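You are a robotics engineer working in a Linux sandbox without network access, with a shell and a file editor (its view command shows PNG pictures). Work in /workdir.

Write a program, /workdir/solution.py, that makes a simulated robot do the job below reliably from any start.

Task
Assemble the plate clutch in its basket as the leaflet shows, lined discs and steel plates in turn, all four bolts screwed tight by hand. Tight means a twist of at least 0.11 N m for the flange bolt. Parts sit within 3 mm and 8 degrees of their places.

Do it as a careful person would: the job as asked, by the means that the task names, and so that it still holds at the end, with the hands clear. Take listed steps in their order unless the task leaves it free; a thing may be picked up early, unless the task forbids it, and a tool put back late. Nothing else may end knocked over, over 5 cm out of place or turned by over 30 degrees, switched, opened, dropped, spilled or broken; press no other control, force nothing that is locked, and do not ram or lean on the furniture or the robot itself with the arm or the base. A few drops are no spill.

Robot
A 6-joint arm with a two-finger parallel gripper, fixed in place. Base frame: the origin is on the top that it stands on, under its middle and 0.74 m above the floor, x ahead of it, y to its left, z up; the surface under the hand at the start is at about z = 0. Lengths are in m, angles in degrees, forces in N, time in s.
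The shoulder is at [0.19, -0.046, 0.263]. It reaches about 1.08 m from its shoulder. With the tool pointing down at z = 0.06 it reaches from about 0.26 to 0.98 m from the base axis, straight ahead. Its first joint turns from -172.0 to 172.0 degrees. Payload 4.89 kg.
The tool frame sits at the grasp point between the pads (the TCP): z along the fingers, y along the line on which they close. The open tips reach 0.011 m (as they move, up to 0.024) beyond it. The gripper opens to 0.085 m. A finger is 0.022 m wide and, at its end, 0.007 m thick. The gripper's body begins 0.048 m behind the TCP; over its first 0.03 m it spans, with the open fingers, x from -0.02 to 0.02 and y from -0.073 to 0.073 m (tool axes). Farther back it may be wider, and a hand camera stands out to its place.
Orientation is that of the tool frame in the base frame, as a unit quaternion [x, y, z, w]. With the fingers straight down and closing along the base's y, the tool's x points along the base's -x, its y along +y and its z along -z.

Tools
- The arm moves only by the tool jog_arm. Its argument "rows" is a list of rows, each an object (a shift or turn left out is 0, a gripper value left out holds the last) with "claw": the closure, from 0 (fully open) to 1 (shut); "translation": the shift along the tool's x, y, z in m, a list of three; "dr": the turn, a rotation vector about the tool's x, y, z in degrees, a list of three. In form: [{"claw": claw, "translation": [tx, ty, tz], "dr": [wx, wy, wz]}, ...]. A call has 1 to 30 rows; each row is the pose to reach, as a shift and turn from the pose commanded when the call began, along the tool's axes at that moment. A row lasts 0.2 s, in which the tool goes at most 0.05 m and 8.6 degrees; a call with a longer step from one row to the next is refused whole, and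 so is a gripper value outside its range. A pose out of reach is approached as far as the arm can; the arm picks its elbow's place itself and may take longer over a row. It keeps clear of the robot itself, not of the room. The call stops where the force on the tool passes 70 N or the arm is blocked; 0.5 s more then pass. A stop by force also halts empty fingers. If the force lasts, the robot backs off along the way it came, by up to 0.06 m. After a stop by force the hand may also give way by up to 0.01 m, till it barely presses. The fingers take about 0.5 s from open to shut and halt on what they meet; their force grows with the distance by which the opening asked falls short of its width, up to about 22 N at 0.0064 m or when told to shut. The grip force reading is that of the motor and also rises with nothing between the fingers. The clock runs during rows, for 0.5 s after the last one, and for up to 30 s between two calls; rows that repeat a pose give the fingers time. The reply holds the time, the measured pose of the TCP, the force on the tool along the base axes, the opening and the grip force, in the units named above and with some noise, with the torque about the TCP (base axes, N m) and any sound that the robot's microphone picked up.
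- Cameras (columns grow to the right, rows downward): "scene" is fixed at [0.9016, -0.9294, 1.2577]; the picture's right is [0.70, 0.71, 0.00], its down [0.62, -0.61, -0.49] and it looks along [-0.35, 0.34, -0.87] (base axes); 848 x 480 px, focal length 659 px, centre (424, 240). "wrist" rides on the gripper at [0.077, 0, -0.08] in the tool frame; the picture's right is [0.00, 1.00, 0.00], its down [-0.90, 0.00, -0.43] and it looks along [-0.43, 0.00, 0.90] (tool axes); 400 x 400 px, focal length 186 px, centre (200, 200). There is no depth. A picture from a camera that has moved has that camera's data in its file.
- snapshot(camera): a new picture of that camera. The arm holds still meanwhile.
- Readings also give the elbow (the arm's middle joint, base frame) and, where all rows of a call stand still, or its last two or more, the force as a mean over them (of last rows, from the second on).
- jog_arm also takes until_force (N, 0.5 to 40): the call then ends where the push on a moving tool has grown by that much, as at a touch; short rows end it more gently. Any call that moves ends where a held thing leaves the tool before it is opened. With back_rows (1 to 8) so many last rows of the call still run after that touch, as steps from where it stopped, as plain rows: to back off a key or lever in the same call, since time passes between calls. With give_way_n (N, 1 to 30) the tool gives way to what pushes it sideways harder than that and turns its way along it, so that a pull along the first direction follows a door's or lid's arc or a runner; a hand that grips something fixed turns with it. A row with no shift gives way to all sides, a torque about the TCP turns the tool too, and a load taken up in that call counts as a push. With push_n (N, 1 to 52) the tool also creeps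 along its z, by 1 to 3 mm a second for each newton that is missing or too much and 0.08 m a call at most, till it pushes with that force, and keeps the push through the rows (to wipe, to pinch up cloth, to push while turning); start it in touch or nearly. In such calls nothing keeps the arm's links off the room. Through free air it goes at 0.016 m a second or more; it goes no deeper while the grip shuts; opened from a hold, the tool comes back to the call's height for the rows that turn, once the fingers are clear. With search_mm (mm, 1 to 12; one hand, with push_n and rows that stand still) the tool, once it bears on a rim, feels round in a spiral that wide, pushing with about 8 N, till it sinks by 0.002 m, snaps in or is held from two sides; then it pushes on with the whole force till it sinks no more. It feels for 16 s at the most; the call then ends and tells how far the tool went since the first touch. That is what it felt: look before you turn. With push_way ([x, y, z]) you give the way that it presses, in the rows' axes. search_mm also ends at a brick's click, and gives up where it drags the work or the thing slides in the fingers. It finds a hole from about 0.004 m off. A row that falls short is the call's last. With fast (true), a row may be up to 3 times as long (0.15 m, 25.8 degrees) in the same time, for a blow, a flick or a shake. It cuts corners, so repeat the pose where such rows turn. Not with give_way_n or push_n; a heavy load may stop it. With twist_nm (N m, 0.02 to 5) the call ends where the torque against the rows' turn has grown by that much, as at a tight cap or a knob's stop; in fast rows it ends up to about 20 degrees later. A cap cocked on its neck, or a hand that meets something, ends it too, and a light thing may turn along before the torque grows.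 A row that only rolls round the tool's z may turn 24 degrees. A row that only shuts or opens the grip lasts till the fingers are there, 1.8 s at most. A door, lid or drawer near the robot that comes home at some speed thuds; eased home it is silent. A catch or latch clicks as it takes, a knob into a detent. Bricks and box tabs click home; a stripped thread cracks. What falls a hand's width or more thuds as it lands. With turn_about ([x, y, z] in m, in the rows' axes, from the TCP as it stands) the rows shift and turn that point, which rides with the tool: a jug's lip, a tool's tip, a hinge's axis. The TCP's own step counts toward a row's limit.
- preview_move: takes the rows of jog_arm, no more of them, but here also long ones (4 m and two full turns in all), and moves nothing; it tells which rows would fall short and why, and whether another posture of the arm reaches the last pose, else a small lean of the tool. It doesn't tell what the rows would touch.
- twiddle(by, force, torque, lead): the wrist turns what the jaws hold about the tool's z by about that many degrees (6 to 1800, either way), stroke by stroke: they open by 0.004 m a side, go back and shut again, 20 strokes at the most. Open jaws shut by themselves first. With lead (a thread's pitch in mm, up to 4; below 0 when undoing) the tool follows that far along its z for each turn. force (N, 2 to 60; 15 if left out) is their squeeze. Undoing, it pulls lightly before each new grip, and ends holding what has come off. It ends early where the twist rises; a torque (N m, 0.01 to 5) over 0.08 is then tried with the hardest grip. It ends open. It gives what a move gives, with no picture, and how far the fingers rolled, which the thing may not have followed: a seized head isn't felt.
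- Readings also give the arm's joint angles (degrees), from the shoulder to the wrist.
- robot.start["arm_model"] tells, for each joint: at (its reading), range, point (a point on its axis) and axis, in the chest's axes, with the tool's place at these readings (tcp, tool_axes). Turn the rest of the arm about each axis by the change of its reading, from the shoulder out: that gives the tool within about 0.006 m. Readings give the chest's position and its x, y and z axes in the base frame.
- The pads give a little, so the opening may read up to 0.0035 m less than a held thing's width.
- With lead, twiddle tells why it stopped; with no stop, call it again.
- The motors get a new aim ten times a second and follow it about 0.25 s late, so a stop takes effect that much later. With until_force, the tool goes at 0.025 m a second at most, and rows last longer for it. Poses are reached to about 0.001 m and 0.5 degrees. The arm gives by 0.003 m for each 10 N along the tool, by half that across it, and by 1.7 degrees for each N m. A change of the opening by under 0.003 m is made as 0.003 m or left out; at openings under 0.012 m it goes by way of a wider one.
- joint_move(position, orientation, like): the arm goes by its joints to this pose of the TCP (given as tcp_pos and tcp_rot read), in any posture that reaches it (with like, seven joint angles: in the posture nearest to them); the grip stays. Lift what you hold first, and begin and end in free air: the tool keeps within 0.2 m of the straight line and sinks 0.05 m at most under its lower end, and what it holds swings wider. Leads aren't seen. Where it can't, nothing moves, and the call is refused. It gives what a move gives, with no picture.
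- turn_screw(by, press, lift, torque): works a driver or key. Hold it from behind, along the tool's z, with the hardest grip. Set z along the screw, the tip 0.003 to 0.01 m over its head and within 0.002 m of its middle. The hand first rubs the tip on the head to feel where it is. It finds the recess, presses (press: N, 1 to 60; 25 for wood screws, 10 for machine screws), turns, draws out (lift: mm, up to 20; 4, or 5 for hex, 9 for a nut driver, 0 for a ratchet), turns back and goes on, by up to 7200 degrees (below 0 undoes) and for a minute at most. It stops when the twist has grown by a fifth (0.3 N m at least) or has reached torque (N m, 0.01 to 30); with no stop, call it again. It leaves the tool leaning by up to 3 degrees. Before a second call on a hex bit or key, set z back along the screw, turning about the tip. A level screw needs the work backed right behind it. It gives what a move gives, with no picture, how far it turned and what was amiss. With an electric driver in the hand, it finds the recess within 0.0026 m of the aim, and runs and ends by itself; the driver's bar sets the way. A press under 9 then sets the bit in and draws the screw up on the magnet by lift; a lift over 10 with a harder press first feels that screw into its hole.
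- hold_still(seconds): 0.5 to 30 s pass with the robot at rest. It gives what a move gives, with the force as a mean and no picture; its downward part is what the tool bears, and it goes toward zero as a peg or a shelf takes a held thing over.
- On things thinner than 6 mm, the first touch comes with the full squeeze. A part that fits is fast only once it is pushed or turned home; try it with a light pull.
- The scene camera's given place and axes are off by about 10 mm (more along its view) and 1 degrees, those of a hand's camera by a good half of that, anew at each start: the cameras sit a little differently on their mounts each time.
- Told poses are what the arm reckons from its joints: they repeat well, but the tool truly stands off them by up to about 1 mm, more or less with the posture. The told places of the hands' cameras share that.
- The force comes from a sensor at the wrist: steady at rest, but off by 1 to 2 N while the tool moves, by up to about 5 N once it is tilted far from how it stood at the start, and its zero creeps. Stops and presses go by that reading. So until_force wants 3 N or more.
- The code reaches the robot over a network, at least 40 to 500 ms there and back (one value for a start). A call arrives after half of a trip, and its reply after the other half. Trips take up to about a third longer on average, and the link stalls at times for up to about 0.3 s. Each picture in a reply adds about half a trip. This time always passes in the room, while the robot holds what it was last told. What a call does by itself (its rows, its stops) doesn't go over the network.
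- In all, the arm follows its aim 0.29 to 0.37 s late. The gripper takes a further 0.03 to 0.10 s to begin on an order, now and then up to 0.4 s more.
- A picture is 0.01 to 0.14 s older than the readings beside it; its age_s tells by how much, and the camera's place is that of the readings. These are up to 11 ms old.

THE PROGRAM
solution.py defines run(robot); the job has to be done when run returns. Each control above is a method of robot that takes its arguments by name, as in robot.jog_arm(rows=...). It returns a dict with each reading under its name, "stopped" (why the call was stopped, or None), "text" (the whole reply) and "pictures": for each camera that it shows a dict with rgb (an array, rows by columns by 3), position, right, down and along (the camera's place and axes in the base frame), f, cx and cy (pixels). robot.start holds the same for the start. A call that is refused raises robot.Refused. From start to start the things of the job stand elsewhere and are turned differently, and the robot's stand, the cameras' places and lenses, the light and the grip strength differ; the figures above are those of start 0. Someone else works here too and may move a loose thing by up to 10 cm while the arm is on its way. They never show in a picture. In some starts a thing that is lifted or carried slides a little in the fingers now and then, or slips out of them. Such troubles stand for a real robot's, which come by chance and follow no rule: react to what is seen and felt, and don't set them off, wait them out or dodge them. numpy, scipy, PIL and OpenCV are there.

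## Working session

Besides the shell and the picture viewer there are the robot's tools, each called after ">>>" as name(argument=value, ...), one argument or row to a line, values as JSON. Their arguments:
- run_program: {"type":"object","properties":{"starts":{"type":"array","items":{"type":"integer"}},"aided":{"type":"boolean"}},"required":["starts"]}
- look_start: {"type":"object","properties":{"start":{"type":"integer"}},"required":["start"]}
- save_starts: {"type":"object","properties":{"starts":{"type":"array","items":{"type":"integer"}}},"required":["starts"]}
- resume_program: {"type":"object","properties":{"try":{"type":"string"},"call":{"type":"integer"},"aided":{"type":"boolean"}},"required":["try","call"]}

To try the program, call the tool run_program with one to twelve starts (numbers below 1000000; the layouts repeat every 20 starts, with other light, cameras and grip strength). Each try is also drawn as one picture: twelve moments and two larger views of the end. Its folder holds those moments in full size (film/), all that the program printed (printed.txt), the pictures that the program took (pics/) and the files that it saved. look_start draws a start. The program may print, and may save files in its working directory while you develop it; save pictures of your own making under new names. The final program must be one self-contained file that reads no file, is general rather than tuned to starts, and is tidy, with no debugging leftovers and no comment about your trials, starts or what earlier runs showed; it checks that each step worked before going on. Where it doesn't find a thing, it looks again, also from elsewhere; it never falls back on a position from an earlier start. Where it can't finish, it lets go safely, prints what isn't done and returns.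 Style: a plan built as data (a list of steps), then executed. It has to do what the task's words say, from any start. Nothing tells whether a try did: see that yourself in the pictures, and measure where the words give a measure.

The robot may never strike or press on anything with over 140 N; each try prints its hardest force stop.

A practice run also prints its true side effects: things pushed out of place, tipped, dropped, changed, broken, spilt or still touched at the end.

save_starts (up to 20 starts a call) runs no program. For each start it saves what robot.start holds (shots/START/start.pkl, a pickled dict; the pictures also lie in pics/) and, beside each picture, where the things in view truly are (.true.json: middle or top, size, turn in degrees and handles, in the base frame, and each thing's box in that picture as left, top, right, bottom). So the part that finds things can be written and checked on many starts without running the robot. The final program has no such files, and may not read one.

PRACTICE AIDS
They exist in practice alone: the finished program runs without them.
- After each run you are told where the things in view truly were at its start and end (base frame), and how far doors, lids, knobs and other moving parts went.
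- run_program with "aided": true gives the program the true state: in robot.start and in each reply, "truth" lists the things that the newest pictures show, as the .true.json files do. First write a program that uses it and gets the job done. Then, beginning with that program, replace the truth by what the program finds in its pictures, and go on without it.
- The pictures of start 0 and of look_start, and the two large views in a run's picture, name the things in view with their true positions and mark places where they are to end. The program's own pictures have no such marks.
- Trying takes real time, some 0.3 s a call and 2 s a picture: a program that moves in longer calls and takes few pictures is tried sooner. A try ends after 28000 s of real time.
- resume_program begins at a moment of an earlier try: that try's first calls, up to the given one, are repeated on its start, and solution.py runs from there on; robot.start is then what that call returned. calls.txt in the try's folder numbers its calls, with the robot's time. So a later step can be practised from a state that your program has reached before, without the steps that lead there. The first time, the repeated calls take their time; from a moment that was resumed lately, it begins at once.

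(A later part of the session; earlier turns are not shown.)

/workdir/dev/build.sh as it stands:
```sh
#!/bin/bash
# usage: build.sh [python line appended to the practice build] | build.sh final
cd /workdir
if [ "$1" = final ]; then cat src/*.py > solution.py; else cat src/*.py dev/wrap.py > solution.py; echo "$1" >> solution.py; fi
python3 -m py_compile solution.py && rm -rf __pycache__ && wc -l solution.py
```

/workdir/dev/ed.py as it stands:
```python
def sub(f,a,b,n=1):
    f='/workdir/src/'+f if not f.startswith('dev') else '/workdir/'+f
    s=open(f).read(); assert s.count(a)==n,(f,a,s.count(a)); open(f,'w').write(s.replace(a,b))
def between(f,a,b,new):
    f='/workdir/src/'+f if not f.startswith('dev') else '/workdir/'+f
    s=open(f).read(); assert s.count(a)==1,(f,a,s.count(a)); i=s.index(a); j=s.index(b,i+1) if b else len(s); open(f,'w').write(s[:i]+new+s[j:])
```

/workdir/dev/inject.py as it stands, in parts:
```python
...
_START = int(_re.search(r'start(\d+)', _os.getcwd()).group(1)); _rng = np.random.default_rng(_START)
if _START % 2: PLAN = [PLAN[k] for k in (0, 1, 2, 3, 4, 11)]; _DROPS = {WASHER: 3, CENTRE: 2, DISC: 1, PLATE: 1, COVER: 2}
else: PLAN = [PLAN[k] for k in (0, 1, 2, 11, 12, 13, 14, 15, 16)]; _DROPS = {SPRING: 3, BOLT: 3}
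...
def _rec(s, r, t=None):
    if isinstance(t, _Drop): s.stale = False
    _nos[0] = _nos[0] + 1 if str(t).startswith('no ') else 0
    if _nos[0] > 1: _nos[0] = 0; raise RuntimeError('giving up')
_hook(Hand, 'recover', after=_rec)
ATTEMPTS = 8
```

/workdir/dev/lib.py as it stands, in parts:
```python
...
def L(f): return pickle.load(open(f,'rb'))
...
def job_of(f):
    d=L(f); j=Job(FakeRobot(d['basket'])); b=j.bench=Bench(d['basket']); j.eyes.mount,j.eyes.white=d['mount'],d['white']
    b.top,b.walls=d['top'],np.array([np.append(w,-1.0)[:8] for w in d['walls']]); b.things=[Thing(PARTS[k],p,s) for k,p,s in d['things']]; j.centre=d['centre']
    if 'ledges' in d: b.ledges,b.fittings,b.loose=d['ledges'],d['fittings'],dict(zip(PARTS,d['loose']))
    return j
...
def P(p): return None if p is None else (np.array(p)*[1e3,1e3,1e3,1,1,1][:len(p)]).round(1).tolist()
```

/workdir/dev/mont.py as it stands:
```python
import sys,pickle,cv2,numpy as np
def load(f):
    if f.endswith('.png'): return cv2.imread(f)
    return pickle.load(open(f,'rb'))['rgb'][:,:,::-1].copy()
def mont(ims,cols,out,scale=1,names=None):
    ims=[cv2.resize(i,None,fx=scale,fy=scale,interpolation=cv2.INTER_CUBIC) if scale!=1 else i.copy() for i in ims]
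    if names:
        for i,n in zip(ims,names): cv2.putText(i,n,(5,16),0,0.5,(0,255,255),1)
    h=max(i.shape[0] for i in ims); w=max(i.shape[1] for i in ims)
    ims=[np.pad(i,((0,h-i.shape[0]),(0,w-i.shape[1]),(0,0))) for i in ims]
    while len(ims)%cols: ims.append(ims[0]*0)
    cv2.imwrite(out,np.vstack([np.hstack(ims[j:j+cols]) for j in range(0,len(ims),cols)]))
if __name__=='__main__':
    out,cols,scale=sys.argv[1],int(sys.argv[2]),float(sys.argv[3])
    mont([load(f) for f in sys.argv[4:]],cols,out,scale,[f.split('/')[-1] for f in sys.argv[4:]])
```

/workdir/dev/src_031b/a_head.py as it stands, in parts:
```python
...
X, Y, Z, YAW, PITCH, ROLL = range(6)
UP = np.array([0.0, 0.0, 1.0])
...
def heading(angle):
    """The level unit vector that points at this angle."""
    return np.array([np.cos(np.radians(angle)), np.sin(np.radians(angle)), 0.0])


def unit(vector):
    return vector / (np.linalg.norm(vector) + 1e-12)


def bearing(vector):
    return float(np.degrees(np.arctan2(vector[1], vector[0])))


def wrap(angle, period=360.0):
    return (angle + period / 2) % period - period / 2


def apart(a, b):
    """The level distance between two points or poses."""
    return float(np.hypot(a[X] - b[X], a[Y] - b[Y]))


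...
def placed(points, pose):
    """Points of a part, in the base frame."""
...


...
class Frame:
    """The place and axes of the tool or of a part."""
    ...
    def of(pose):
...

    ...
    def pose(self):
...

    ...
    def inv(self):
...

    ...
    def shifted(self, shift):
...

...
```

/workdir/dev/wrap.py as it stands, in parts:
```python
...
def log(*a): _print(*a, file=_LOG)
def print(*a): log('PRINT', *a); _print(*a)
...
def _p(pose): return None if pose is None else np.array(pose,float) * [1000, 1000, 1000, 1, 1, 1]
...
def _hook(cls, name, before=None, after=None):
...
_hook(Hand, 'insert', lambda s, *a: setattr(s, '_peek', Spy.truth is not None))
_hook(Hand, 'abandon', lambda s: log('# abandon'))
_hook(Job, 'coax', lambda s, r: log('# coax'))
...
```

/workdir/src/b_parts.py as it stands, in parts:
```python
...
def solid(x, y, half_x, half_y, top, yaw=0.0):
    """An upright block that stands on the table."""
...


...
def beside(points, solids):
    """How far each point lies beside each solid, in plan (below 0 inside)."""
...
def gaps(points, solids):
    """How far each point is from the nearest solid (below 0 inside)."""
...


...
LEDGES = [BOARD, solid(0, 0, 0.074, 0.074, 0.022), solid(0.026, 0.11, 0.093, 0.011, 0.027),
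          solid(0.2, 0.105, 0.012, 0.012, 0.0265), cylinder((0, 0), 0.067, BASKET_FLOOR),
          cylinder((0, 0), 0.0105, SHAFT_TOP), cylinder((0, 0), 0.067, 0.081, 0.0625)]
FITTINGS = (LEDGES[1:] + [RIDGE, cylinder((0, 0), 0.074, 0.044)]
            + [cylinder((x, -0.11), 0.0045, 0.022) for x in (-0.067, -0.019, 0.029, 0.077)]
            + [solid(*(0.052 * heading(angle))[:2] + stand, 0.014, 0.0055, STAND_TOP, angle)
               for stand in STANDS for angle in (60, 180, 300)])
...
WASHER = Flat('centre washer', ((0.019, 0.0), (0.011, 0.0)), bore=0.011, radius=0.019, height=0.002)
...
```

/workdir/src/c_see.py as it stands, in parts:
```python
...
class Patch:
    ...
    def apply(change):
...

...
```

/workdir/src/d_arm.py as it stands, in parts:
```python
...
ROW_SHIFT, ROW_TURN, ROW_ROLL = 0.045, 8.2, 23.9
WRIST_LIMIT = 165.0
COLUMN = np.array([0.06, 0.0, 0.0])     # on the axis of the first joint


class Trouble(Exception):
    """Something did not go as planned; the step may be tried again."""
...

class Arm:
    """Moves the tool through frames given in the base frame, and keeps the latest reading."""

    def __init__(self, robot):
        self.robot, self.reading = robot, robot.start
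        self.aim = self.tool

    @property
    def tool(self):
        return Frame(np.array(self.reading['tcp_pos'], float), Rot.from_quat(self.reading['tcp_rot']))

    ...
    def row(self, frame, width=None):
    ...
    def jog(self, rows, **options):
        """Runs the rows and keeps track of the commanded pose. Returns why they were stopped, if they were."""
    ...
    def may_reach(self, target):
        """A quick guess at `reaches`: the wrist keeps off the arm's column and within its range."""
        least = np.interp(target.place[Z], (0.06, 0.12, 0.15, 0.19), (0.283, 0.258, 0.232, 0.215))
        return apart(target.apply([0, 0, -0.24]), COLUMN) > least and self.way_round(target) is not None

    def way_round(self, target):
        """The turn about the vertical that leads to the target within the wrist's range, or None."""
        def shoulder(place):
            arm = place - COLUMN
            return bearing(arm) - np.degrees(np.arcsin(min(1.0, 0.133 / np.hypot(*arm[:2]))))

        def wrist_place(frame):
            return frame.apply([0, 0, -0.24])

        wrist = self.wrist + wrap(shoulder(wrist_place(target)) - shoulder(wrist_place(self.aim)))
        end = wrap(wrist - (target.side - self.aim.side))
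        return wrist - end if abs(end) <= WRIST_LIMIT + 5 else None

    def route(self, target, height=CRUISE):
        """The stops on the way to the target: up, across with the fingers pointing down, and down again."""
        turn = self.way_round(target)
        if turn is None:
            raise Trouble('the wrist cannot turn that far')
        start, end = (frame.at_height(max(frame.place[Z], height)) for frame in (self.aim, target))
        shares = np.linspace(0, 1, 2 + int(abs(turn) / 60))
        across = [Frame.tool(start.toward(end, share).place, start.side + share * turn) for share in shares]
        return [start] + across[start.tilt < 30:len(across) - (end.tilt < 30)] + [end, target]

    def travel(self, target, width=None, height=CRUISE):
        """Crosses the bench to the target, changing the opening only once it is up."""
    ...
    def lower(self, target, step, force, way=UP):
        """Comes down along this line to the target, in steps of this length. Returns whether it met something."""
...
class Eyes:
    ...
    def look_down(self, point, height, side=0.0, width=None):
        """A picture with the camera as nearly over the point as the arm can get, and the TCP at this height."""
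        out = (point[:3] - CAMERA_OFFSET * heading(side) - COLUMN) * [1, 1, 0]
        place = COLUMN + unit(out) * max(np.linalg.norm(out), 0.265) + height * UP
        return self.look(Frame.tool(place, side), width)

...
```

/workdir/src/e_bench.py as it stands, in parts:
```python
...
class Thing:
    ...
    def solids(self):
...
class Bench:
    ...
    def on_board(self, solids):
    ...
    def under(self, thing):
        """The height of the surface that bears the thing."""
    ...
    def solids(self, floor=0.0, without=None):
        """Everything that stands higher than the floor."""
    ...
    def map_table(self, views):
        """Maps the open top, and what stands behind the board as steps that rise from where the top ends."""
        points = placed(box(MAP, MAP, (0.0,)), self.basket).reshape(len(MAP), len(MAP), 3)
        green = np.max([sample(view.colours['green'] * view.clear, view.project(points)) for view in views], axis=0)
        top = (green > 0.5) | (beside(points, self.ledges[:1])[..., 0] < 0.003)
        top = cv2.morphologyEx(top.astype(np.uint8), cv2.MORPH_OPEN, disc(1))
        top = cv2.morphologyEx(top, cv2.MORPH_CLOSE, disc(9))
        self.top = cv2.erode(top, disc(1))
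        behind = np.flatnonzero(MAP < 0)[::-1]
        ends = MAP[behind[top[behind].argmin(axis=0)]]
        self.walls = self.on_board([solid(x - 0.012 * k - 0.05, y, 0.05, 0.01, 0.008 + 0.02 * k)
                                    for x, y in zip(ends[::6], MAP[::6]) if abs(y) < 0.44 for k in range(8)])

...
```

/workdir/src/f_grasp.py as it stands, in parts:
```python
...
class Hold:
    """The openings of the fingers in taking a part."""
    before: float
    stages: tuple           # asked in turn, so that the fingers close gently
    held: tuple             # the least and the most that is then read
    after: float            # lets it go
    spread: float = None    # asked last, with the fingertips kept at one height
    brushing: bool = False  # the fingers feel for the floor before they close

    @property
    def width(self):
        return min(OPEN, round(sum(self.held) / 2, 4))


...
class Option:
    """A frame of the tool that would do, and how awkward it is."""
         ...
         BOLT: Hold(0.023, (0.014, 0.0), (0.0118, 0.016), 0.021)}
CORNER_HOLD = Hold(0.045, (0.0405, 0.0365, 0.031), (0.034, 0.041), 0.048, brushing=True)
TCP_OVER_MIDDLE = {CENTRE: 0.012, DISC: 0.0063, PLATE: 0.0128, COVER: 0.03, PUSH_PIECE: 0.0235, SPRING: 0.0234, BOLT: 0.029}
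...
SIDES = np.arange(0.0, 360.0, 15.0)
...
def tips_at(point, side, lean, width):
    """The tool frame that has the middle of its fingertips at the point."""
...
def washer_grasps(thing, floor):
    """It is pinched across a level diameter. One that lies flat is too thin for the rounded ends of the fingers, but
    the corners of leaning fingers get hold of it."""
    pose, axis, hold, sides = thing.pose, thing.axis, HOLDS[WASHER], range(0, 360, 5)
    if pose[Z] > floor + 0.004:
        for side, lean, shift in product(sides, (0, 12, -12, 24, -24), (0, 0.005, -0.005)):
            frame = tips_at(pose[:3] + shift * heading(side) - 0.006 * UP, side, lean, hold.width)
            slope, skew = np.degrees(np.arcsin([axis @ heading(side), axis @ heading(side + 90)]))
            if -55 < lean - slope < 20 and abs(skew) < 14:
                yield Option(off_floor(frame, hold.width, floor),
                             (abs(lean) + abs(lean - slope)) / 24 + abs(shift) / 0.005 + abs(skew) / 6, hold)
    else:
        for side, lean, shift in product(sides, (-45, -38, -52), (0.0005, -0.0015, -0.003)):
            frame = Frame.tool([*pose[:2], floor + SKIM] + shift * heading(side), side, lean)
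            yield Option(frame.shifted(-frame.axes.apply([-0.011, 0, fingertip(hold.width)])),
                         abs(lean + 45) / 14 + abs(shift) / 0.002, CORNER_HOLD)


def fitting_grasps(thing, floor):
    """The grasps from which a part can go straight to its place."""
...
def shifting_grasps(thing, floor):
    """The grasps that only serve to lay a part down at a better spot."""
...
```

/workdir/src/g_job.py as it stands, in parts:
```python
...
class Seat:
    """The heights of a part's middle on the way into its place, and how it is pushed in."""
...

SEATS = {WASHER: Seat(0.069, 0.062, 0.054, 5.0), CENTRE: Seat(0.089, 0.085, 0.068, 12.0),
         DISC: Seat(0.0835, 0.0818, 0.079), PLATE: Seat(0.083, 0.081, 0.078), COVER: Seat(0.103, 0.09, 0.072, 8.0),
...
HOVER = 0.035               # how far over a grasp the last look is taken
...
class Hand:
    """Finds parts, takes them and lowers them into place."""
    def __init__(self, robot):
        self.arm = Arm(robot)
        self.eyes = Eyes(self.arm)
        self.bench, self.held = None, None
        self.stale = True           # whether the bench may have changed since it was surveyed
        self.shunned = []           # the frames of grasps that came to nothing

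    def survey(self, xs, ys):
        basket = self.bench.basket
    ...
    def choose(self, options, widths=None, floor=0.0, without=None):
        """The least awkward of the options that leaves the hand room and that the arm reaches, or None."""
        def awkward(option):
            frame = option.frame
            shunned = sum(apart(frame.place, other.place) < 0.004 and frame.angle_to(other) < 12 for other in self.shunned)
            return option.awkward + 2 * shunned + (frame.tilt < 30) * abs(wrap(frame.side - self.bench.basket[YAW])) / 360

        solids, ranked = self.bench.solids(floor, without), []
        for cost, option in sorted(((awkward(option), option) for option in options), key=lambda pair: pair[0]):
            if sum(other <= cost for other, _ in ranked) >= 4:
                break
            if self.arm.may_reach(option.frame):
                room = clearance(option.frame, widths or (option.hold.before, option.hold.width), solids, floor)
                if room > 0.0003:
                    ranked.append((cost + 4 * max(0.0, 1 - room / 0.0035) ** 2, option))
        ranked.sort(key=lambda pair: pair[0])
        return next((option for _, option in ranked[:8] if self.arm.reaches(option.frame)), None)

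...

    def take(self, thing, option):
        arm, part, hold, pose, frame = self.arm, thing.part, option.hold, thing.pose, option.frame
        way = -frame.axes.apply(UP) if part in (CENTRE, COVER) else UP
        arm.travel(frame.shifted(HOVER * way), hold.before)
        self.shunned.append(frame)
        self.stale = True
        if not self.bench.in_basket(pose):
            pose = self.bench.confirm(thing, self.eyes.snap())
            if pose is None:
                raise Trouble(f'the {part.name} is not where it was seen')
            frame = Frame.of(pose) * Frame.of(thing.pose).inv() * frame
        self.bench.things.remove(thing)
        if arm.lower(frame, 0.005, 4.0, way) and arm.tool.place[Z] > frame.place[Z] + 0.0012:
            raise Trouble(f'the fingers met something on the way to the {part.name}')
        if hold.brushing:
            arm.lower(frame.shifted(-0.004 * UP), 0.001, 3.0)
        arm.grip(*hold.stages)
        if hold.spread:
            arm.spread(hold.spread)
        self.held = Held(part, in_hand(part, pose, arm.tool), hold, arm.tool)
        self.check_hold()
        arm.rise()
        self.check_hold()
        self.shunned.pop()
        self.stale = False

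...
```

```bash
cd /workdir; python3 - <<'E'
exec(open('dev/ed.py').read())
sub('f_grasp.py',"""    brushing: bool = False  # the fingers feel for the floor before they close
""","""    brushing: bool = False  # the fingers feel for the floor before they close
    room: float = 0.0003    # the least that the hand needs round it
""")
sub('f_grasp.py',"0.048, brushing=True)","0.048, brushing=True, room=0.002)")
sub('f_grasp.py',"(0, 12, -12, 24, -24), (0, 0.005, -0.005)):\n            frame = tips_at(pose[:3] + shift * heading(side) - 0.006","(0, 12, -12, 24, -24, 36, -36), (0, 0.005, -0.005)):\n            frame = tips_at(pose[:3] + shift * heading(side) - 0.007")
sub('f_grasp.py',"if -55 < lean - slope < 20","if -33 < lean - slope < 20")
sub('f_grasp.py',"(-45, -38, -52), (0.0005, -0.0015, -0.003)):","(-45, -52), (0.002, 0.0005, 0.0035)):")
sub('f_grasp.py',"abs(lean + 45) / 14 + abs(shift) / 0.002, CORNER_HOLD)","abs(lean + 45) / 14 + abs(shift - 0.002) / 0.003, CORNER_HOLD)")
sub('g_job.py',"WASHER: Seat(0.069, 0.062, 0.054, 5.0)","WASHER: Seat(0.069, 0.063, 0.055, 5.0)")
# forearm
sub('d_arm.py','''class Arm:
''','''def wrist_place(frame):
    return frame.apply([0, 0, -0.24])


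def shoulder(frame):
    """The bearing of the plane in which the arm bends, with the tool at this frame."""
    out = wrist_place(frame) - COLUMN
    return bearing(out) - np.degrees(np.arcsin(min(1.0, 0.133 / np.hypot(*out[:2]))))


def forearm_end(frame):
    """Where the forearm ends, beside the wrist, with the tool at this frame."""
    aside = heading(shoulder(frame) - 90.0)
    return wrist_place(frame) + 0.127 * aside - 0.1 * unit(np.cross(aside, frame.axes.apply(UP)))


class Arm:
''')
between('d_arm.py','        def shoulder(place):','        end = wrap(wrist -','        wrist = self.wrist + wrap(shoulder(target) - shoulder(self.aim))\n')
sub('d_arm.py','apart(target.apply([0, 0, -0.24]), COLUMN)','apart(wrist_place(target), COLUMN)')
sub('d_arm.py','max(np.linalg.norm(out), 0.265)','np.clip(np.linalg.norm(out), 0.265, 0.86)')
sub('e_bench.py','for k in range(8)])','for k in range(15)])')
sub('g_job.py','''                if room > 0.0003:
''','''                room = min(room, (gaps(forearm_end(option.frame), self.bench.walls) - FOREARM) / 5)
                if room > (option.hold or Hold).room:
''')
sub('d_arm.py','WRIST_LIMIT = 165.0\n','WRIST_LIMIT = 165.0\nFOREARM = 0.047             # its radius at the wrist\n')
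sub('g_job.py','''                self.stale = True
                raise Trouble(f'no {part.name} is within''','''                self.stale = True
                if things and part is WASHER:
                    self.slide(things[0])
                raise Trouble(f'no {part.name} is within''')
sub('g_job.py','''    def take(self, thing, option):''','''    def slide(self, washer):
        """Slides a washer that leaves the fingers no room to a freer spot, with their shut tips pressed on it."""
        arm, floor = self.arm, self.bench.under(washer)
        shifts = np.array([length * heading(angle) for length in np.arange(0.003, 0.08, 0.003) for angle in SIDES])
        paths = washer.pose[:3] + np.linspace(0, 1, 12)[:, None, None] * shifts
        rooms = beside(paths, self.bench.solids(floor + 0.001, washer)).min(axis=-1)
        free = (rooms.min(axis=0) > np.minimum(rooms[0], WASHER.radius) - 0.001) & (beside(paths[-1], self.bench.ledges[:1])[:, 0] < -0.02)
        shift = shifts[np.argmax(free + np.minimum(rooms[-1], 0.05) - 0.1 * np.linalg.norm(shifts, axis=1))]
        option = self.choose([Option(tips_at(washer.pose[:3] + 0.001 * UP, side, 0.0, 0.0), 0.0) for side in SIDES], (0.0,),
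                             floor, washer)
        if option and free.any():
            arm.travel(option.frame.shifted(HOVER * UP), 0.0)
            arm.lower(option.frame.shifted(-0.003 * UP), 0.002, 3.0)
            arm.jog([arm.row(arm.aim.shifted(share * shift)) for share in np.linspace(0, 1, 20)], push_n=4)

    def take(self, thing, option):''')
sub('h_plan.py','ATTEMPTS = 8','ATTEMPTS = 10')
sub('dev/inject.py',"ATTEMPTS = 8","""_ins = Hand.insert
def _insert(s, *a):
    try: return _ins(s, *a)
    finally: s._arm_drop = False
Hand.insert = _insert""")
sub('dev/inject.py',"_nos[0] > 1","_nos[0] > 2")
sub('dev/inject.py',"WASHER: 3,","WASHER: 2,")
sub('dev/wrap.py',"_hook(Hand, 'abandon'","_hook(Hand, 'slide', lambda s, t: log('# slide', _p(t.pose)))\n_hook(Hand, 'abandon'")
E
cat > dev/t17.py <<'E'
exec(open('dev/lib.py').read())
for f in sorted(glob.glob('runs/03[0-3]*/state02.pkl'))+sorted(glob.glob('runs/040*/state02.pkl')):
    S=L(f); B=Frame.of(S['basket']); n=len(S['walls'])//49 if len(S['walls'])%49==0 else 8
    w=B.inv().apply(np.array(S['walls'])[::n,:3]); m=abs(w[:,1])<0.2
    print(f[5:17],P(S['basket'][:4]),int(1000*w[m,0].max()+50), int(1000*w[:,0].max()+50))
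E
python3 dev/t17.py; python3 - <<'E'
import json,numpy as np
for s in range(20):
    t=json.load(open(f'/workdir/shots/{s}/pics/000_scene.true.json'))['things']
    w=[x for x in t if x['name']=='centre washer']; print(s,w[0]['centre'] if w else None, [x['centre'] for x in t if x['name']=='spring cover'])
E
```

```text
031_start124 [346.9, -414.6, 0.0, -0.1] -143 -143
031_start125 [346.3, -415.4, 0.0, -0.1] -119 -119
031_start127 [347.5, -415.6, 0.0, 0.3] -131 -125
031_start129 [297.3, -414.7, 0.0, -0.0] -152 -152
031_start131 [347.4, -365.1, 0.0, 0.3] -95 -95
031_start133 [346.6, -365.1, 0.0, 0.1] -128 -128
031_start136 [346.4, -365.3, 0.0, -0.5] -131 -131
031_start137 [246.8, -414.7, 0.0, -0.5] -152 -137
032_start142 [296.7, -414.6, 0.0, 0.2] -137 -137
032_start144 [347.2, -415.3, 0.0, -0.2] -143 -143
032_start148 [346.7, -415.3, 0.0, 0.2] -137 -137
032_start158 [346.3, -365.7, 0.0, -0.3] -116 -116
033_start145 [347.2, -414.7, 0.0, 0.2] -119 -119
033_start149 [296.9, -414.2, 0.0, -0.3] -155 -155
040_start147 [346.7, -413.9, 0.0, -0.1] -128 -122
0 [0.547, -0.33, 0.021] [[0.507, -0.01, 0.027]]
1 [0.497, -0.38, 0.021] [[0.457, -0.06, 0.027]]
2 [0.497, -0.38, 0.021] [[0.457, -0.06, 0.027]]
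3 [0.497, -0.38, 0.021] [[0.457, -0.06, 0.027]]
4 [0.547, -0.38, 0.021] [[0.507, -0.06, 0.027]]
5 [0.547, -0.38, 0.021] [[0.507, -0.06, 0.027]]
6 [0.497, -0.38, 0.021] [[0.521, 0.005, 0.027]]
7 [0.547, -0.38, 0.021] [[0.507, -0.06, 0.027]]
8 [0.547, -0.38, 0.021] [[0.507, -0.06, 0.027]]
9 [0.497, -0.38, 0.021] [[0.457, -0.06, 0.027]]
10 [0.497, -0.38, 0.021] [[0.457, -0.06, 0.027]]
11 [0.547, -0.33, 0.021] [[0.507, -0.01, 0.027]]
12 [0.497, -0.38, 0.021] [[0.457, -0.06, 0.027]]
13 [0.547, -0.33, 0.021] [[0.507, -0.01, 0.027]]
14 [0.447, -0.38, 0.021] [[0.407, -0.06, 0.027]]
15 [0.547, -0.33, 0.021] [[0.507, -0.01, 0.027]]
16 [0.547, -0.33, 0.021] [[0.507, -0.01, 0.027]]
17 [0.447, -0.38, 0.021] [[0.407, -0.06, 0.027]]
18 [0.547, -0.33, 0.021] [[0.507, -0.01, 0.027]]
19 [0.447, -0.38, 0.021] [[0.407, -0.06, 0.027]]
```

```bash
cd /workdir; cat > dev/t18.py <<'E'
exec(open('dev/lib.py').read())
for run in ('031_start131','031_start125','031_start137'):
    j=job_of(f'runs/{run}/state02.pkl'); b=j.bench
    ends=Frame.of(b.basket).inv().apply(b.walls[::8,:3])
    b.walls=b.on_board([solid(x-0.012*k,y,0.05,0.01,0.008+0.02*k) for x,y,_ in ends for k in range(15)])
    b.fittings=b.on_board(FITTINGS); b.ledges=b.on_board(LEDGES)
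    print(run)
    for t in b.things:
        loc=Frame.of(b.basket).inv().apply(t.pose[:3])
        if loc[0]>0.04: continue
        o=j.choose(fitting_grasps(t,b.under(t)),floor=b.under(t),without=t)
        print('  ',t.part.name,P(loc),round(t.pose[PITCH]),o and ('awk %.1f side %.0f tilt %.0f fore %.0f'%(o.awkward,wrap(o.frame.side),o.frame.tilt,1000*gaps(forearm_end(o.frame),b.walls))))
    for z in (0.06,0.085,0.11): print(z,1000*gaps(forearm_end(Frame.tool(placed([-0.019,0.019,z],b.basket),0)),b.walls))
    print([ (s,int(1000*gaps(forearm_end(Frame.tool(placed([-0.019,0.019,0.105],b.basket),s,88)),b.walls)), int(1000*gaps(forearm_end(Frame.tool(placed([-0.019,0.019,0.105],b.basket),s+180,-88)),b.walls))) for s in range(-120,60,20)])
E
python3 dev/t18.py
```

```text
031_start131
   lined disc [-10.5, -354.6, 25.5] 0 awk 0.0 side 0 tilt 0 fore 115
   lined disc [-10.4, -210.7, 25.5] 0 awk 0.0 side 0 tilt 0 fore 96
   steel plate [-8.2, 355.0, 25.0] 0 None
   steel plate [-8.8, 211.3, 25.0] 0 awk 0.0 side 60 tilt 0 fore 94
   spring [30.9, -96.4, 27.0] 0 awk 0.0 side -45 tilt 0 fore 129
   spring [-4.6, -117.9, 27.0] 0 awk 0.0 side 0 tilt 0 fore 106
   spring [-66.5, -110.0, 27.0] 0 awk 1.0 side 0 tilt 15 fore 110
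   flange bolt [1.9, 110.3, 26.0] 0 awk 0.0 side 45 tilt 0 fore 95
   flange bolt [-47.9, 135.8, 21.6] 107 None
0.06 85.30326154723161
0.085 97.92118633799367
0.11 110.62762330035274
[(-120, -9, -9), (-100, 44, 44), (-80, 120, 120), (-60, 189, 189), (-40, 248, 248), (-20, 288, 288), (0, 301, 301), (20, 287, 287), (40, 248, 248)]
031_start125
   lined disc [-9.2, -355.1, 25.5] 0 awk 0.0 side 60 tilt 0 fore 123
   lined disc [-9.6, -211.1, 25.5] 0 awk 0.0 side -0 tilt 0 fore 108
   steel plate [-10.0, 354.6, 25.0] 0 awk 0.0 side -0 tilt 0 fore 189
   steel plate [-10.2, 210.7, 25.0] 0 awk 0.0 side -0 tilt 0 fore 135
   spring [-66.3, -109.4, 27.0] 0 awk 0.0 side 0 tilt 0 fore 80
   flange bolt [0.6, 110.1, 26.0] 0 awk 0.0 side -45 tilt 0 fore 141
   flange bolt [-47.3, 109.9, 26.0] 0 awk 0.0 side 0 tilt 0 fore 106
0.06 126.31483142389777
0.085 138.92988018969245
0.11 151.6099818000018
[(-120, -7, -7), (-100, 51, 51), (-80, 126, 126), (-60, 194, 194), (-40, 252, 252), (-20, 296, 296), (0, 319, 319), (20, 316, 316), (40, 275, 275)]
031_start137
   lined disc [-7.3, -355.5, 25.5] 0 awk 0.0 side 59 tilt 0 fore 154
   lined disc [-7.9, -211.9, 25.5] 0 awk 0.0 side 60 tilt 0 fore 150
   steel plate [-11.1, 354.6, 25.0] 0 None
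   steel plate [-10.9, 210.2, 25.0] 0 None
   spring [31.0, -110.1, 27.0] 0 awk 0.0 side -30 tilt 0 fore 184
   spring [-85.6, -117.0, 27.0] 0 awk 0.0 side 0 tilt 0 fore 102
   flange bolt [-0.1, 110.4, 26.0] 0 awk 0.0 side -45 tilt 0 fore 171
   flange bolt [-47.7, 109.5, 25.0] 0 awk 0.0 side 0 tilt 0 fore 151
0.06 148.6637167516621
0.085 161.59040921789034
0.11 174.52799209293642
[(-120, 20, 20), (-100, 85, 85), (-80, 157, 157), (-60, 226, 226), (-40, 283, 283), (-20, 321, 321), (0, 334, 334), (20, 319, 319), (40, 183, 183)]
```

```bash
cd /workdir; cat > dev/t18.py <<'E'
exec(open('dev/lib.py').read())
for run in ('031_start131','031_start125','031_start137','031_start133','032_start158','031_start136'):
    j=job_of(f'runs/{run}/state02.pkl'); b=j.bench
    ends=Frame.of(b.basket).inv().apply(b.walls[::8,:3])
    b.walls=b.on_board([solid(x-0.012*k,y,0.05,0.01,0.008+0.02*k) for x,y,_ in ends for k in range(15)])
    b.fittings=b.on_board(FITTINGS); b.ledges=b.on_board(LEDGES)
    print(run)
    for t in b.things:
        loc=Frame.of(b.basket).inv().apply(t.pose[:3])
        if loc[0]>0.04: continue
        o=j.choose(fitting_grasps(t,b.under(t)),floor=b.under(t),without=t); k='fit'
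        if not o: o=j.choose(shifting_grasps(t,b.under(t)),floor=b.under(t),without=t); k='shift'
        if not o or o.awkward>0 or k=='shift': print('  ',t.part.name,P(loc),round(t.pose[PITCH]),k,o and ('awk %.1f side %.0f tilt %.0f fore %.0f'%(o.awkward,wrap(o.frame.side),o.frame.tilt,1000*gaps(forearm_end(o.frame),b.walls))))
E
python3 dev/t18.py; dev/build.sh "$(cat dev/inject.py)"
```

```text
031_start131
   steel plate [-8.2, 355.0, 25.0] 0 shift awk 0.0 side 60 tilt 0 fore 164
   spring [-66.5, -110.0, 27.0] 0 fit awk 1.0 side 0 tilt 15 fore 110
   flange bolt [-47.9, 135.8, 21.6] 107 shift awk 4.5 side 78 tilt 15 fore 69
031_start125
031_start137
   steel plate [-11.1, 354.6, 25.0] 0 shift awk 1.3 side -60 tilt 20 fore 221
   steel plate [-10.9, 210.2, 25.0] 0 shift awk 0.0 side -1 tilt 0 fore 181
031_start133
   steel plate [-8.6, 354.4, 25.0] 0 shift awk 0.0 side -60 tilt 0 fore 246
032_start158
   steel plate [-10.5, 354.3, 25.0] 0 shift awk 0.0 side -0 tilt 0 fore 124
   flange bolt [-47.0, 136.8, 21.6] 106 shift awk 2.5 side 66 tilt 15 fore 87
031_start136
   steel plate [-11.8, 355.0, 25.0] 0 shift awk 0.0 side -1 tilt 0 fore 133
   flange bolt [-118.1, 169.7, 13.0] 180 shift awk 2.5 side 0 tilt 15 fore 76
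2065 solution.py
```

>>> run_program(
  starts=[141,143,147,155,145,149],
  aided=true,
)

```text
start 141: the program ran to its end; ended at 263 s after 114 calls; force stops 0; side effects: none; picture: runs/043_start141/film.png
truly, at the start (base frame, m): centre washer middle [0.497, -0.38, 0.021], turned 90.0 degrees; splined centre middle [0.467, -0.485, 0.032], turned 90.0 degrees; lined disc middle [0.287, -0.626, 0.026], turned 90.0 degrees; toothed steel plate middle [0.287, -0.204, 0.025], turned 90.0 degrees; lined disc middle [0.287, -0.77, 0.026], turned 90.0 degrees; toothed steel plate middle [0.287, -0.06, 0.025], turned 90.0 degrees; lined disc middle [0.457, -0.626, 0.026], turned 90.0 degrees; toothed steel plate middle [0.457, -0.204, 0.025], turned 90.0 degrees; lined disc middle [0.457, -0.77, 0.026], turned 90.0 degrees; push piece middle [0.445, -0.341, 0.03], turned 142.0 degrees; spring cover middle [0.457, -0.06, 0.027], turned 90.0 degrees; blue spring middle [0.374, -0.525, 0.027], turned 90.0 degrees; blue spring middle [0.316, -0.534, 0.027], turned -163.0 degrees; blue spring middle [0.278, -0.525, 0.027], turned 90.0 degrees; blue spring middle [0.238, -0.537, 0.027], turned 143.0 degrees; flange bolt middle [0.399, -0.343, 0.022], turned -62.0 degrees
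truly, at the end (base frame, m): centre washer middle [0.334, -0.415, 0.046], turned 90.0 degrees; splined centre middle [0.467, -0.485, 0.032], turned 90.0 degrees; lined disc middle [0.287, -0.626, 0.026], turned 90.0 degrees; toothed steel plate middle [0.287, -0.204, 0.025], turned 90.0 degrees; lined disc middle [0.287, -0.77, 0.026], turned 90.0 degrees; toothed steel plate middle [0.287, -0.06, 0.025], turned 90.0 degrees; lined disc middle [0.457, -0.626, 0.026], turned 90.0 degrees; toothed steel plate middle [0.457, -0.204, 0.025], turned 90.0 degrees; lined disc middle [0.457, -0.77, 0.026], turned 90.0 degrees; push piece middle [0.445, -0.341, 0.03], turned 142.0 degrees; spring cover middle [0.457, -0.06, 0.027], turned 90.0 degrees; blue spring middle [0.374, -0.525, 0.027], turned 90.0 degrees; blue spring middle [0.316, -0.534, 0.027], turned -163.0 degrees; blue spring middle [0.278, -0.525, 0.027], turned 90.0 degrees; blue spring middle [0.238, -0.537, 0.027], turned 143.0 degrees; flange bolt middle [0.399, -0.343, 0.022], turned -62.0 degrees
centre washer: dropped on purpose
centre washer: no centre washer is within reach
centre washer: no centre washer is within reach
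centre washer: no centre washer is within reach
CRASH ution.py", line 1974, in new
    if after: after(self, r, *a, **k)
              ~~~~~^^^^^^^^^^^^^^^^^^
  File "solution.py", line 2059, in _rec
    if _nos[0] > 2: _nos[0] = 0; raise RuntimeError('giving up')
                                 ^^^^^^^^^^^^^^^^^^^^^^^^^^^^^^^
RuntimeError: giving up

start 143: the program ran to its end; ended at 395 s after 215 calls; force stops 0; side effects: none; picture: runs/043_start143/film.png
truly, at the start (base frame, m): centre washer middle [0.497, -0.38, 0.021], turned 90.0 degrees; splined centre middle [0.467, -0.485, 0.032], turned 90.0 degrees; lined disc middle [0.287, -0.626, 0.026], turned 90.0 degrees; toothed steel plate middle [0.287, -0.204, 0.025], turned 90.0 degrees; lined disc middle [0.287, -0.77, 0.026], turned 90.0 degrees; toothed steel plate middle [0.287, -0.06, 0.025], turned 90.0 degrees; lined disc middle [0.457, -0.626, 0.026], turned 90.0 degrees; toothed steel plate middle [0.457, -0.204, 0.025], turned 90.0 degrees; lined disc middle [0.457, -0.77, 0.026], turned 90.0 degrees; push piece middle [0.45, -0.323, 0.03], turned -86.0 degrees; spring cover middle [0.457, -0.06, 0.027], turned 90.0 degrees; blue spring middle [0.374, -0.525, 0.027], turned 90.0 degrees; blue spring middle [0.414, -0.346, 0.027], turned 90.0 degrees; blue spring middle [0.278, -0.525, 0.027], turned 90.0 degrees; blue spring middle [0.341, -0.533, 0.027], turned -45.0 degrees; flange bolt middle [0.403, -0.381, 0.022], turned 26.0 degrees
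truly, at the end (base frame, m): centre washer middle [0.359, -0.423, 0.081], turned 30.0 degrees; splined centre middle [0.467, -0.485, 0.032], turned 90.0 degrees; lined disc middle [0.287, -0.626, 0.026], turned 90.0 degrees; toothed steel plate middle [0.287, -0.204, 0.025], turned 90.0 degrees; lined disc middle [0.287, -0.77, 0.026], turned 90.0 degrees; toothed steel plate middle [0.287, -0.06, 0.025], turned 90.0 degrees; lined disc middle [0.457, -0.626, 0.026], turned 90.0 degrees; toothed steel plate middle [0.457, -0.204, 0.025], turned 90.0 degrees; lined disc middle [0.457, -0.77, 0.026], turned 90.0 degrees; push piece middle [0.45, -0.323, 0.03], turned -86.0 degrees; spring cover middle [0.457, -0.06, 0.027], turned 90.0 degrees; blue spring middle [0.374, -0.525, 0.027], turned 90.0 degrees; blue spring middle [0.414, -0.346, 0.027], turned 90.0 degrees; blue spring middle [0.278, -0.525, 0.027], turned 90.0 degrees; blue spring middle [0.341, -0.533, 0.027], turned -45.0 degrees; flange bolt middle [0.402, -0.375, 0.022], turned 83.0 degrees
centre washer: dropped on purpose
centre washer: dropped on purpose
centre washer: no centre washer is to be seen
centre washer: no centre washer is within reach
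centre washer: no centre washer is to be seen
CRASH ution.py", line 1974, in new
    if after: after(self, r, *a, **k)
              ~~~~~^^^^^^^^^^^^^^^^^^
  File "solution.py", line 2059, in _rec
    if _nos[0] > 2: _nos[0] = 0; raise RuntimeError('giving up')
                                 ^^^^^^^^^^^^^^^^^^^^^^^^^^^^^^^
RuntimeError: giving up

start 147: the program ran to its end; ended at 302 s after 150 calls; force stops 0; side effects: none; picture: runs/043_start147/film.png
truly, at the start (base frame, m): centre washer middle [0.547, -0.38, 0.021], turned 90.0 degrees; splined centre middle [0.517, -0.485, 0.032], turned 90.0 degrees; lined disc middle [0.337, -0.626, 0.026], turned 90.0 degrees; toothed steel plate middle [0.337, -0.204, 0.025], turned 90.0 degrees; lined disc middle [0.337, -0.77, 0.026], turned 90.0 degrees; toothed steel plate middle [0.337, -0.06, 0.025], turned 90.0 degrees; lined disc middle [0.507, -0.626, 0.026], turned 90.0 degrees; toothed steel plate middle [0.507, -0.204, 0.025], turned 90.0 degrees; lined disc middle [0.507, -0.77, 0.026], turned 90.0 degrees; push piece middle [0.464, -0.354, 0.03], turned -92.0 degrees; spring cover middle [0.507, -0.06, 0.027], turned 90.0 degrees; blue spring middle [0.424, -0.525, 0.027], turned 90.0 degrees; blue spring middle [0.376, -0.525, 0.027], turned 90.0 degrees; blue spring middle [0.318, -0.512, 0.027], turned 11.0 degrees; blue spring middle [0.253, -0.519, 0.027], turned 92.0 degrees; flange bolt middle [0.444, -0.305, 0.026], turned 90.0 degrees
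truly, at the end (base frame, m): centre washer middle [0.366, -0.447, 0.046], turned 51.0 degrees; splined centre middle [0.517, -0.485, 0.032], turned 90.0 degrees; lined disc middle [0.337, -0.626, 0.026], turned 90.0 degrees; toothed steel plate middle [0.337, -0.204, 0.025], turned 90.0 degrees; lined disc middle [0.337, -0.77, 0.026], turned 90.0 degrees; toothed steel plate middle [0.337, -0.06, 0.025], turned 90.0 degrees; lined disc middle [0.507, -0.626, 0.026], turned 90.0 degrees; toothed steel plate middle [0.507, -0.204, 0.025], turned 90.0 degrees; lined disc middle [0.507, -0.77, 0.026], turned 90.0 degrees; push piece middle [0.464, -0.354, 0.03], turned -92.0 degrees; spring cover middle [0.507, -0.06, 0.027], turned 90.0 degrees; blue spring middle [0.424, -0.525, 0.027], turned 90.0 degrees; blue spring middle [0.376, -0.525, 0.027], turned 90.0 degrees; blue spring middle [0.318, -0.512, 0.027], turned 11.0 degrees; blue spring middle [0.253, -0.519, 0.027], turned 92.0 degrees; flange bolt middle [0.444, -0.305, 0.026], turned 90.0 degrees
centre washer: dropped on purpose
centre washer: the part slipped out of the fingers
centre washer: no centre washer is within reach
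centre washer: no centre washer is within reach
centre washer: no centre washer is within reach
CRASH ution.py", line 1974, in new
    if after: after(self, r, *a, **k)
              ~~~~~^^^^^^^^^^^^^^^^^^
  File "solution.py", line 2059, in _rec
    if _nos[0] > 2: _nos[0] = 0; raise RuntimeError('giving up')
                                 ^^^^^^^^^^^^^^^^^^^^^^^^^^^^^^^
RuntimeError: giving up

start 155: the program ran to its end; ended at 424 s after 227 calls; force stops 0; side effects: none; picture: runs/043_start155/film.png
truly, at the start (base frame, m): centre washer middle [0.547, -0.33, 0.021], turned 90.0 degrees; splined centre middle [0.517, -0.435, 0.032], turned 90.0 degrees; lined disc middle [0.337, -0.576, 0.026], turned 90.0 degrees; toothed steel plate middle [0.337, -0.154, 0.025], turned 90.0 degrees; lined disc middle [0.337, -0.72, 0.026], turned 90.0 degrees; toothed steel plate middle [0.337, -0.01, 0.025], turned 90.0 degrees; lined disc middle [0.507, -0.576, 0.026], turned 90.0 degrees; toothed steel plate middle [0.507, -0.154, 0.025], turned 90.0 degrees; lined disc middle [0.507, -0.72, 0.026], turned 90.0 degrees; push piece middle [0.506, -0.263, 0.03], turned 173.0 degrees; spring cover middle [0.507, -0.01, 0.027], turned 90.0 degrees; blue spring middle [0.409, -0.467, 0.027], turned -117.0 degrees; blue spring middle [0.376, -0.475, 0.027], turned 90.0 degrees; blue spring middle [0.256, -0.471, 0.027], turned 150.0 degrees; blue spring middle [0.294, -0.474, 0.027], turned 10.0 degrees; flange bolt middle [0.447, -0.284, 0.022], turned -141.0 degrees
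truly, at the end (base frame, m): centre washer middle [0.347, -0.365, 0.047], turned 110.0 degrees; splined centre middle [0.454, -0.335, 0.067], turned 93.0 degrees; lined disc middle [0.337, -0.576, 0.026], turned 90.0 degrees; toothed steel plate middle [0.337, -0.154, 0.025], turned 90.0 degrees; lined disc middle [0.337, -0.72, 0.026], turned 90.0 degrees; toothed steel plate middle [0.337, -0.01, 0.025], turned 90.0 degrees; lined disc middle [0.507, -0.576, 0.026], turned 90.0 degrees; toothed steel plate middle [0.507, -0.154, 0.025], turned 90.0 degrees; lined disc middle [0.507, -0.72, 0.026], turned 90.0 degrees; push piece middle [0.506, -0.263, 0.03], turned 173.0 degrees; spring cover middle [0.507, -0.01, 0.027], turned 90.0 degrees; blue spring middle [0.409, -0.467, 0.027], turned -118.0 degrees; blue spring middle [0.376, -0.475, 0.027], turned 90.0 degrees; blue spring middle [0.256, -0.471, 0.027], turned 150.0 degrees; blue spring middle [0.294, -0.474, 0.027], turned 10.0 degrees; flange bolt middle [0.396, -0.255, 0.026], turned 90.0 degrees
centre washer: dropped on purpose
splined centre: dropped on purpose
splined centre: dropped on purpose
splined centre: no splined centre is to be seen
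splined centre: no splined centre is to be seen
splined centre: no splined centre is to be seen
CRASH ution.py", line 1974, in new
    if after: after(self, r, *a, **k)
              ~~~~~^^^^^^^^^^^^^^^^^^
  File "solution.py", line 2059, in _rec
    if _nos[0] > 2: _nos[0] = 0; raise RuntimeError('giving up')
                                 ^^^^^^^^^^^^^^^^^^^^^^^^^^^^^^^
RuntimeError: giving up

start 145: the program ran to its end; ended at 751 s after 414 calls; force stops 0; side effects: none; picture: runs/043_start145/film.png
truly, at the start (base frame, m): centre washer middle [0.547, -0.38, 0.021], turned 90.0 degrees; splined centre middle [0.517, -0.485, 0.032], turned 90.0 degrees; lined disc middle [0.337, -0.626, 0.026], turned 90.0 degrees; toothed steel plate middle [0.337, -0.204, 0.025], turned 90.0 degrees; lined disc middle [0.337, -0.77, 0.026], turned 90.0 degrees; toothed steel plate middle [0.337, -0.06, 0.025], turned 90.0 degrees; lined disc middle [0.507, -0.626, 0.026], turned 90.0 degrees; toothed steel plate middle [0.507, -0.204, 0.025], turned 90.0 degrees; lined disc middle [0.507, -0.77, 0.026], turned 90.0 degrees; push piece middle [0.547, -0.31, 0.032], turned 90.0 degrees; spring cover middle [0.507, -0.06, 0.027], turned 90.0 degrees; blue spring middle [0.424, -0.525, 0.027], turned 90.0 degrees; blue spring middle [0.468, -0.339, 0.027], turned -160.0 degrees; blue spring middle [0.49, -0.385, 0.027], turned -64.0 degrees; blue spring middle [0.28, -0.525, 0.027], turned 90.0 degrees; flange bolt middle [0.444, -0.305, 0.026], turned 90.0 degrees
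truly, at the end (base frame, m): splined centre middle [0.347, -0.415, 0.068], turned 179.0 degrees; lined disc middle [0.347, -0.415, 0.054], turned 90.0 degrees; lined disc middle [0.337, -0.77, 0.026], turned 90.0 degrees; toothed steel plate middle [0.337, -0.06, 0.025], turned 90.0 degrees; lined disc middle [0.507, -0.626, 0.026], turned 90.0 degrees; toothed steel plate middle [0.507, -0.204, 0.025], turned 90.0 degrees; lined disc middle [0.507, -0.77, 0.026], turned 90.0 degrees; push piece middle [0.547, -0.31, 0.032], turned 90.0 degrees; spring cover middle [0.347, -0.416, 0.073], turned 89.0 degrees; blue spring middle [0.424, -0.525, 0.027], turned 90.0 degrees; blue spring middle [0.468, -0.339, 0.027], turned -160.0 degrees; blue spring middle [0.49, -0.385, 0.027], turned -64.0 degrees; blue spring middle [0.28, -0.525, 0.027], turned 90.0 degrees; flange bolt middle [0.444, -0.305, 0.026], turned 90.0 degrees; flange bolt middle [0.396, -0.305, 0.026], turned 90.0 degrees; flange bolt middle [0.348, -0.305, 0.026], turned 90.0 degrees
centre washer: dropped on purpose
centre washer: dropped on purpose
centre washer: no centre washer is within reach
centre washer: the fingers do not hold the centre washer
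splined centre: the part slipped out of the fingers
splined centre: dropped on purpose
splined centre: dropped on purpose
lined disc 1: dropped on purpose
steel plate 1: dropped on purpose
spring cover: dropped on purpose
LEFT [] time 750.4

start 149: the program ran to its end; ended at 428 s after 225 calls; force stops 0; side effects: none; picture: runs/043_start149/film.png
truly, at the start (base frame, m): centre washer middle [0.497, -0.38, 0.021], turned 90.0 degrees; splined centre middle [0.467, -0.485, 0.032], turned 90.0 degrees; lined disc middle [0.287, -0.626, 0.026], turned 90.0 degrees; toothed steel plate middle [0.287, -0.204, 0.025], turned 90.0 degrees; lined disc middle [0.287, -0.77, 0.026], turned 90.0 degrees; toothed steel plate middle [0.287, -0.06, 0.025], turned 90.0 degrees; lined disc middle [0.457, -0.626, 0.026], turned 90.0 degrees; toothed steel plate middle [0.457, -0.204, 0.025], turned 90.0 degrees; lined disc middle [0.457, -0.77, 0.026], turned 90.0 degrees; push piece middle [0.401, -0.344, 0.03], turned -86.0 degrees; spring cover middle [0.457, -0.06, 0.027], turned 90.0 degrees; blue spring middle [0.374, -0.525, 0.027], turned 90.0 degrees; blue spring middle [0.326, -0.525, 0.027], turned 90.0 degrees; blue spring middle [0.278, -0.525, 0.027], turned 90.0 degrees; blue spring middle [0.23, -0.525, 0.027], turned 90.0 degrees; flange bolt middle [0.419, -0.391, 0.022], turned 6.0 degrees
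truly, at the end (base frame, m): centre washer middle [0.397, -0.379, 0.013], turned -171.0 degrees; splined centre middle [0.467, -0.485, 0.032], turned 90.0 degrees; lined disc middle [0.287, -0.626, 0.026], turned 90.0 degrees; toothed steel plate middle [0.287, -0.204, 0.025], turned 90.0 degrees; lined disc middle [0.287, -0.77, 0.026], turned 90.0 degrees; toothed steel plate middle [0.287, -0.06, 0.025], turned 90.0 degrees; lined disc middle [0.457, -0.626, 0.026], turned 90.0 degrees; toothed steel plate middle [0.457, -0.204, 0.025], turned 90.0 degrees; lined disc middle [0.457, -0.77, 0.026], turned 90.0 degrees; push piece middle [0.401, -0.343, 0.03], turned -86.0 degrees; spring cover middle [0.457, -0.06, 0.027], turned 90.0 degrees; blue spring middle [0.374, -0.525, 0.027], turned 90.0 degrees; blue spring middle [0.326, -0.525, 0.027], turned 90.0 degrees; blue spring middle [0.278, -0.525, 0.027], turned 90.0 degrees; blue spring middle [0.23, -0.525, 0.027], turned 90.0 degrees; flange bolt middle [0.426, -0.396, 0.022], turned -32.0 degrees
centre washer: dropped on purpose
centre washer: dropped on purpose
centre washer: no centre washer is within reach
centre washer: the fingers do not hold the centre washer
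centre washer: no centre washer is within reach
centre washer: no centre washer is within reach
centre washer: no centre washer is within reach
CRASH ution.py", line 1974, in new
    if after: after(self, r, *a, **k)
              ~~~~~^^^^^^^^^^^^^^^^^^
  File "solution.py", line 2059, in _rec
    if _nos[0] > 2: _nos[0] = 0; raise RuntimeError('giving up')
                                 ^^^^^^^^^^^^^^^^^^^^^^^^^^^^^^^
RuntimeError: giving up
```

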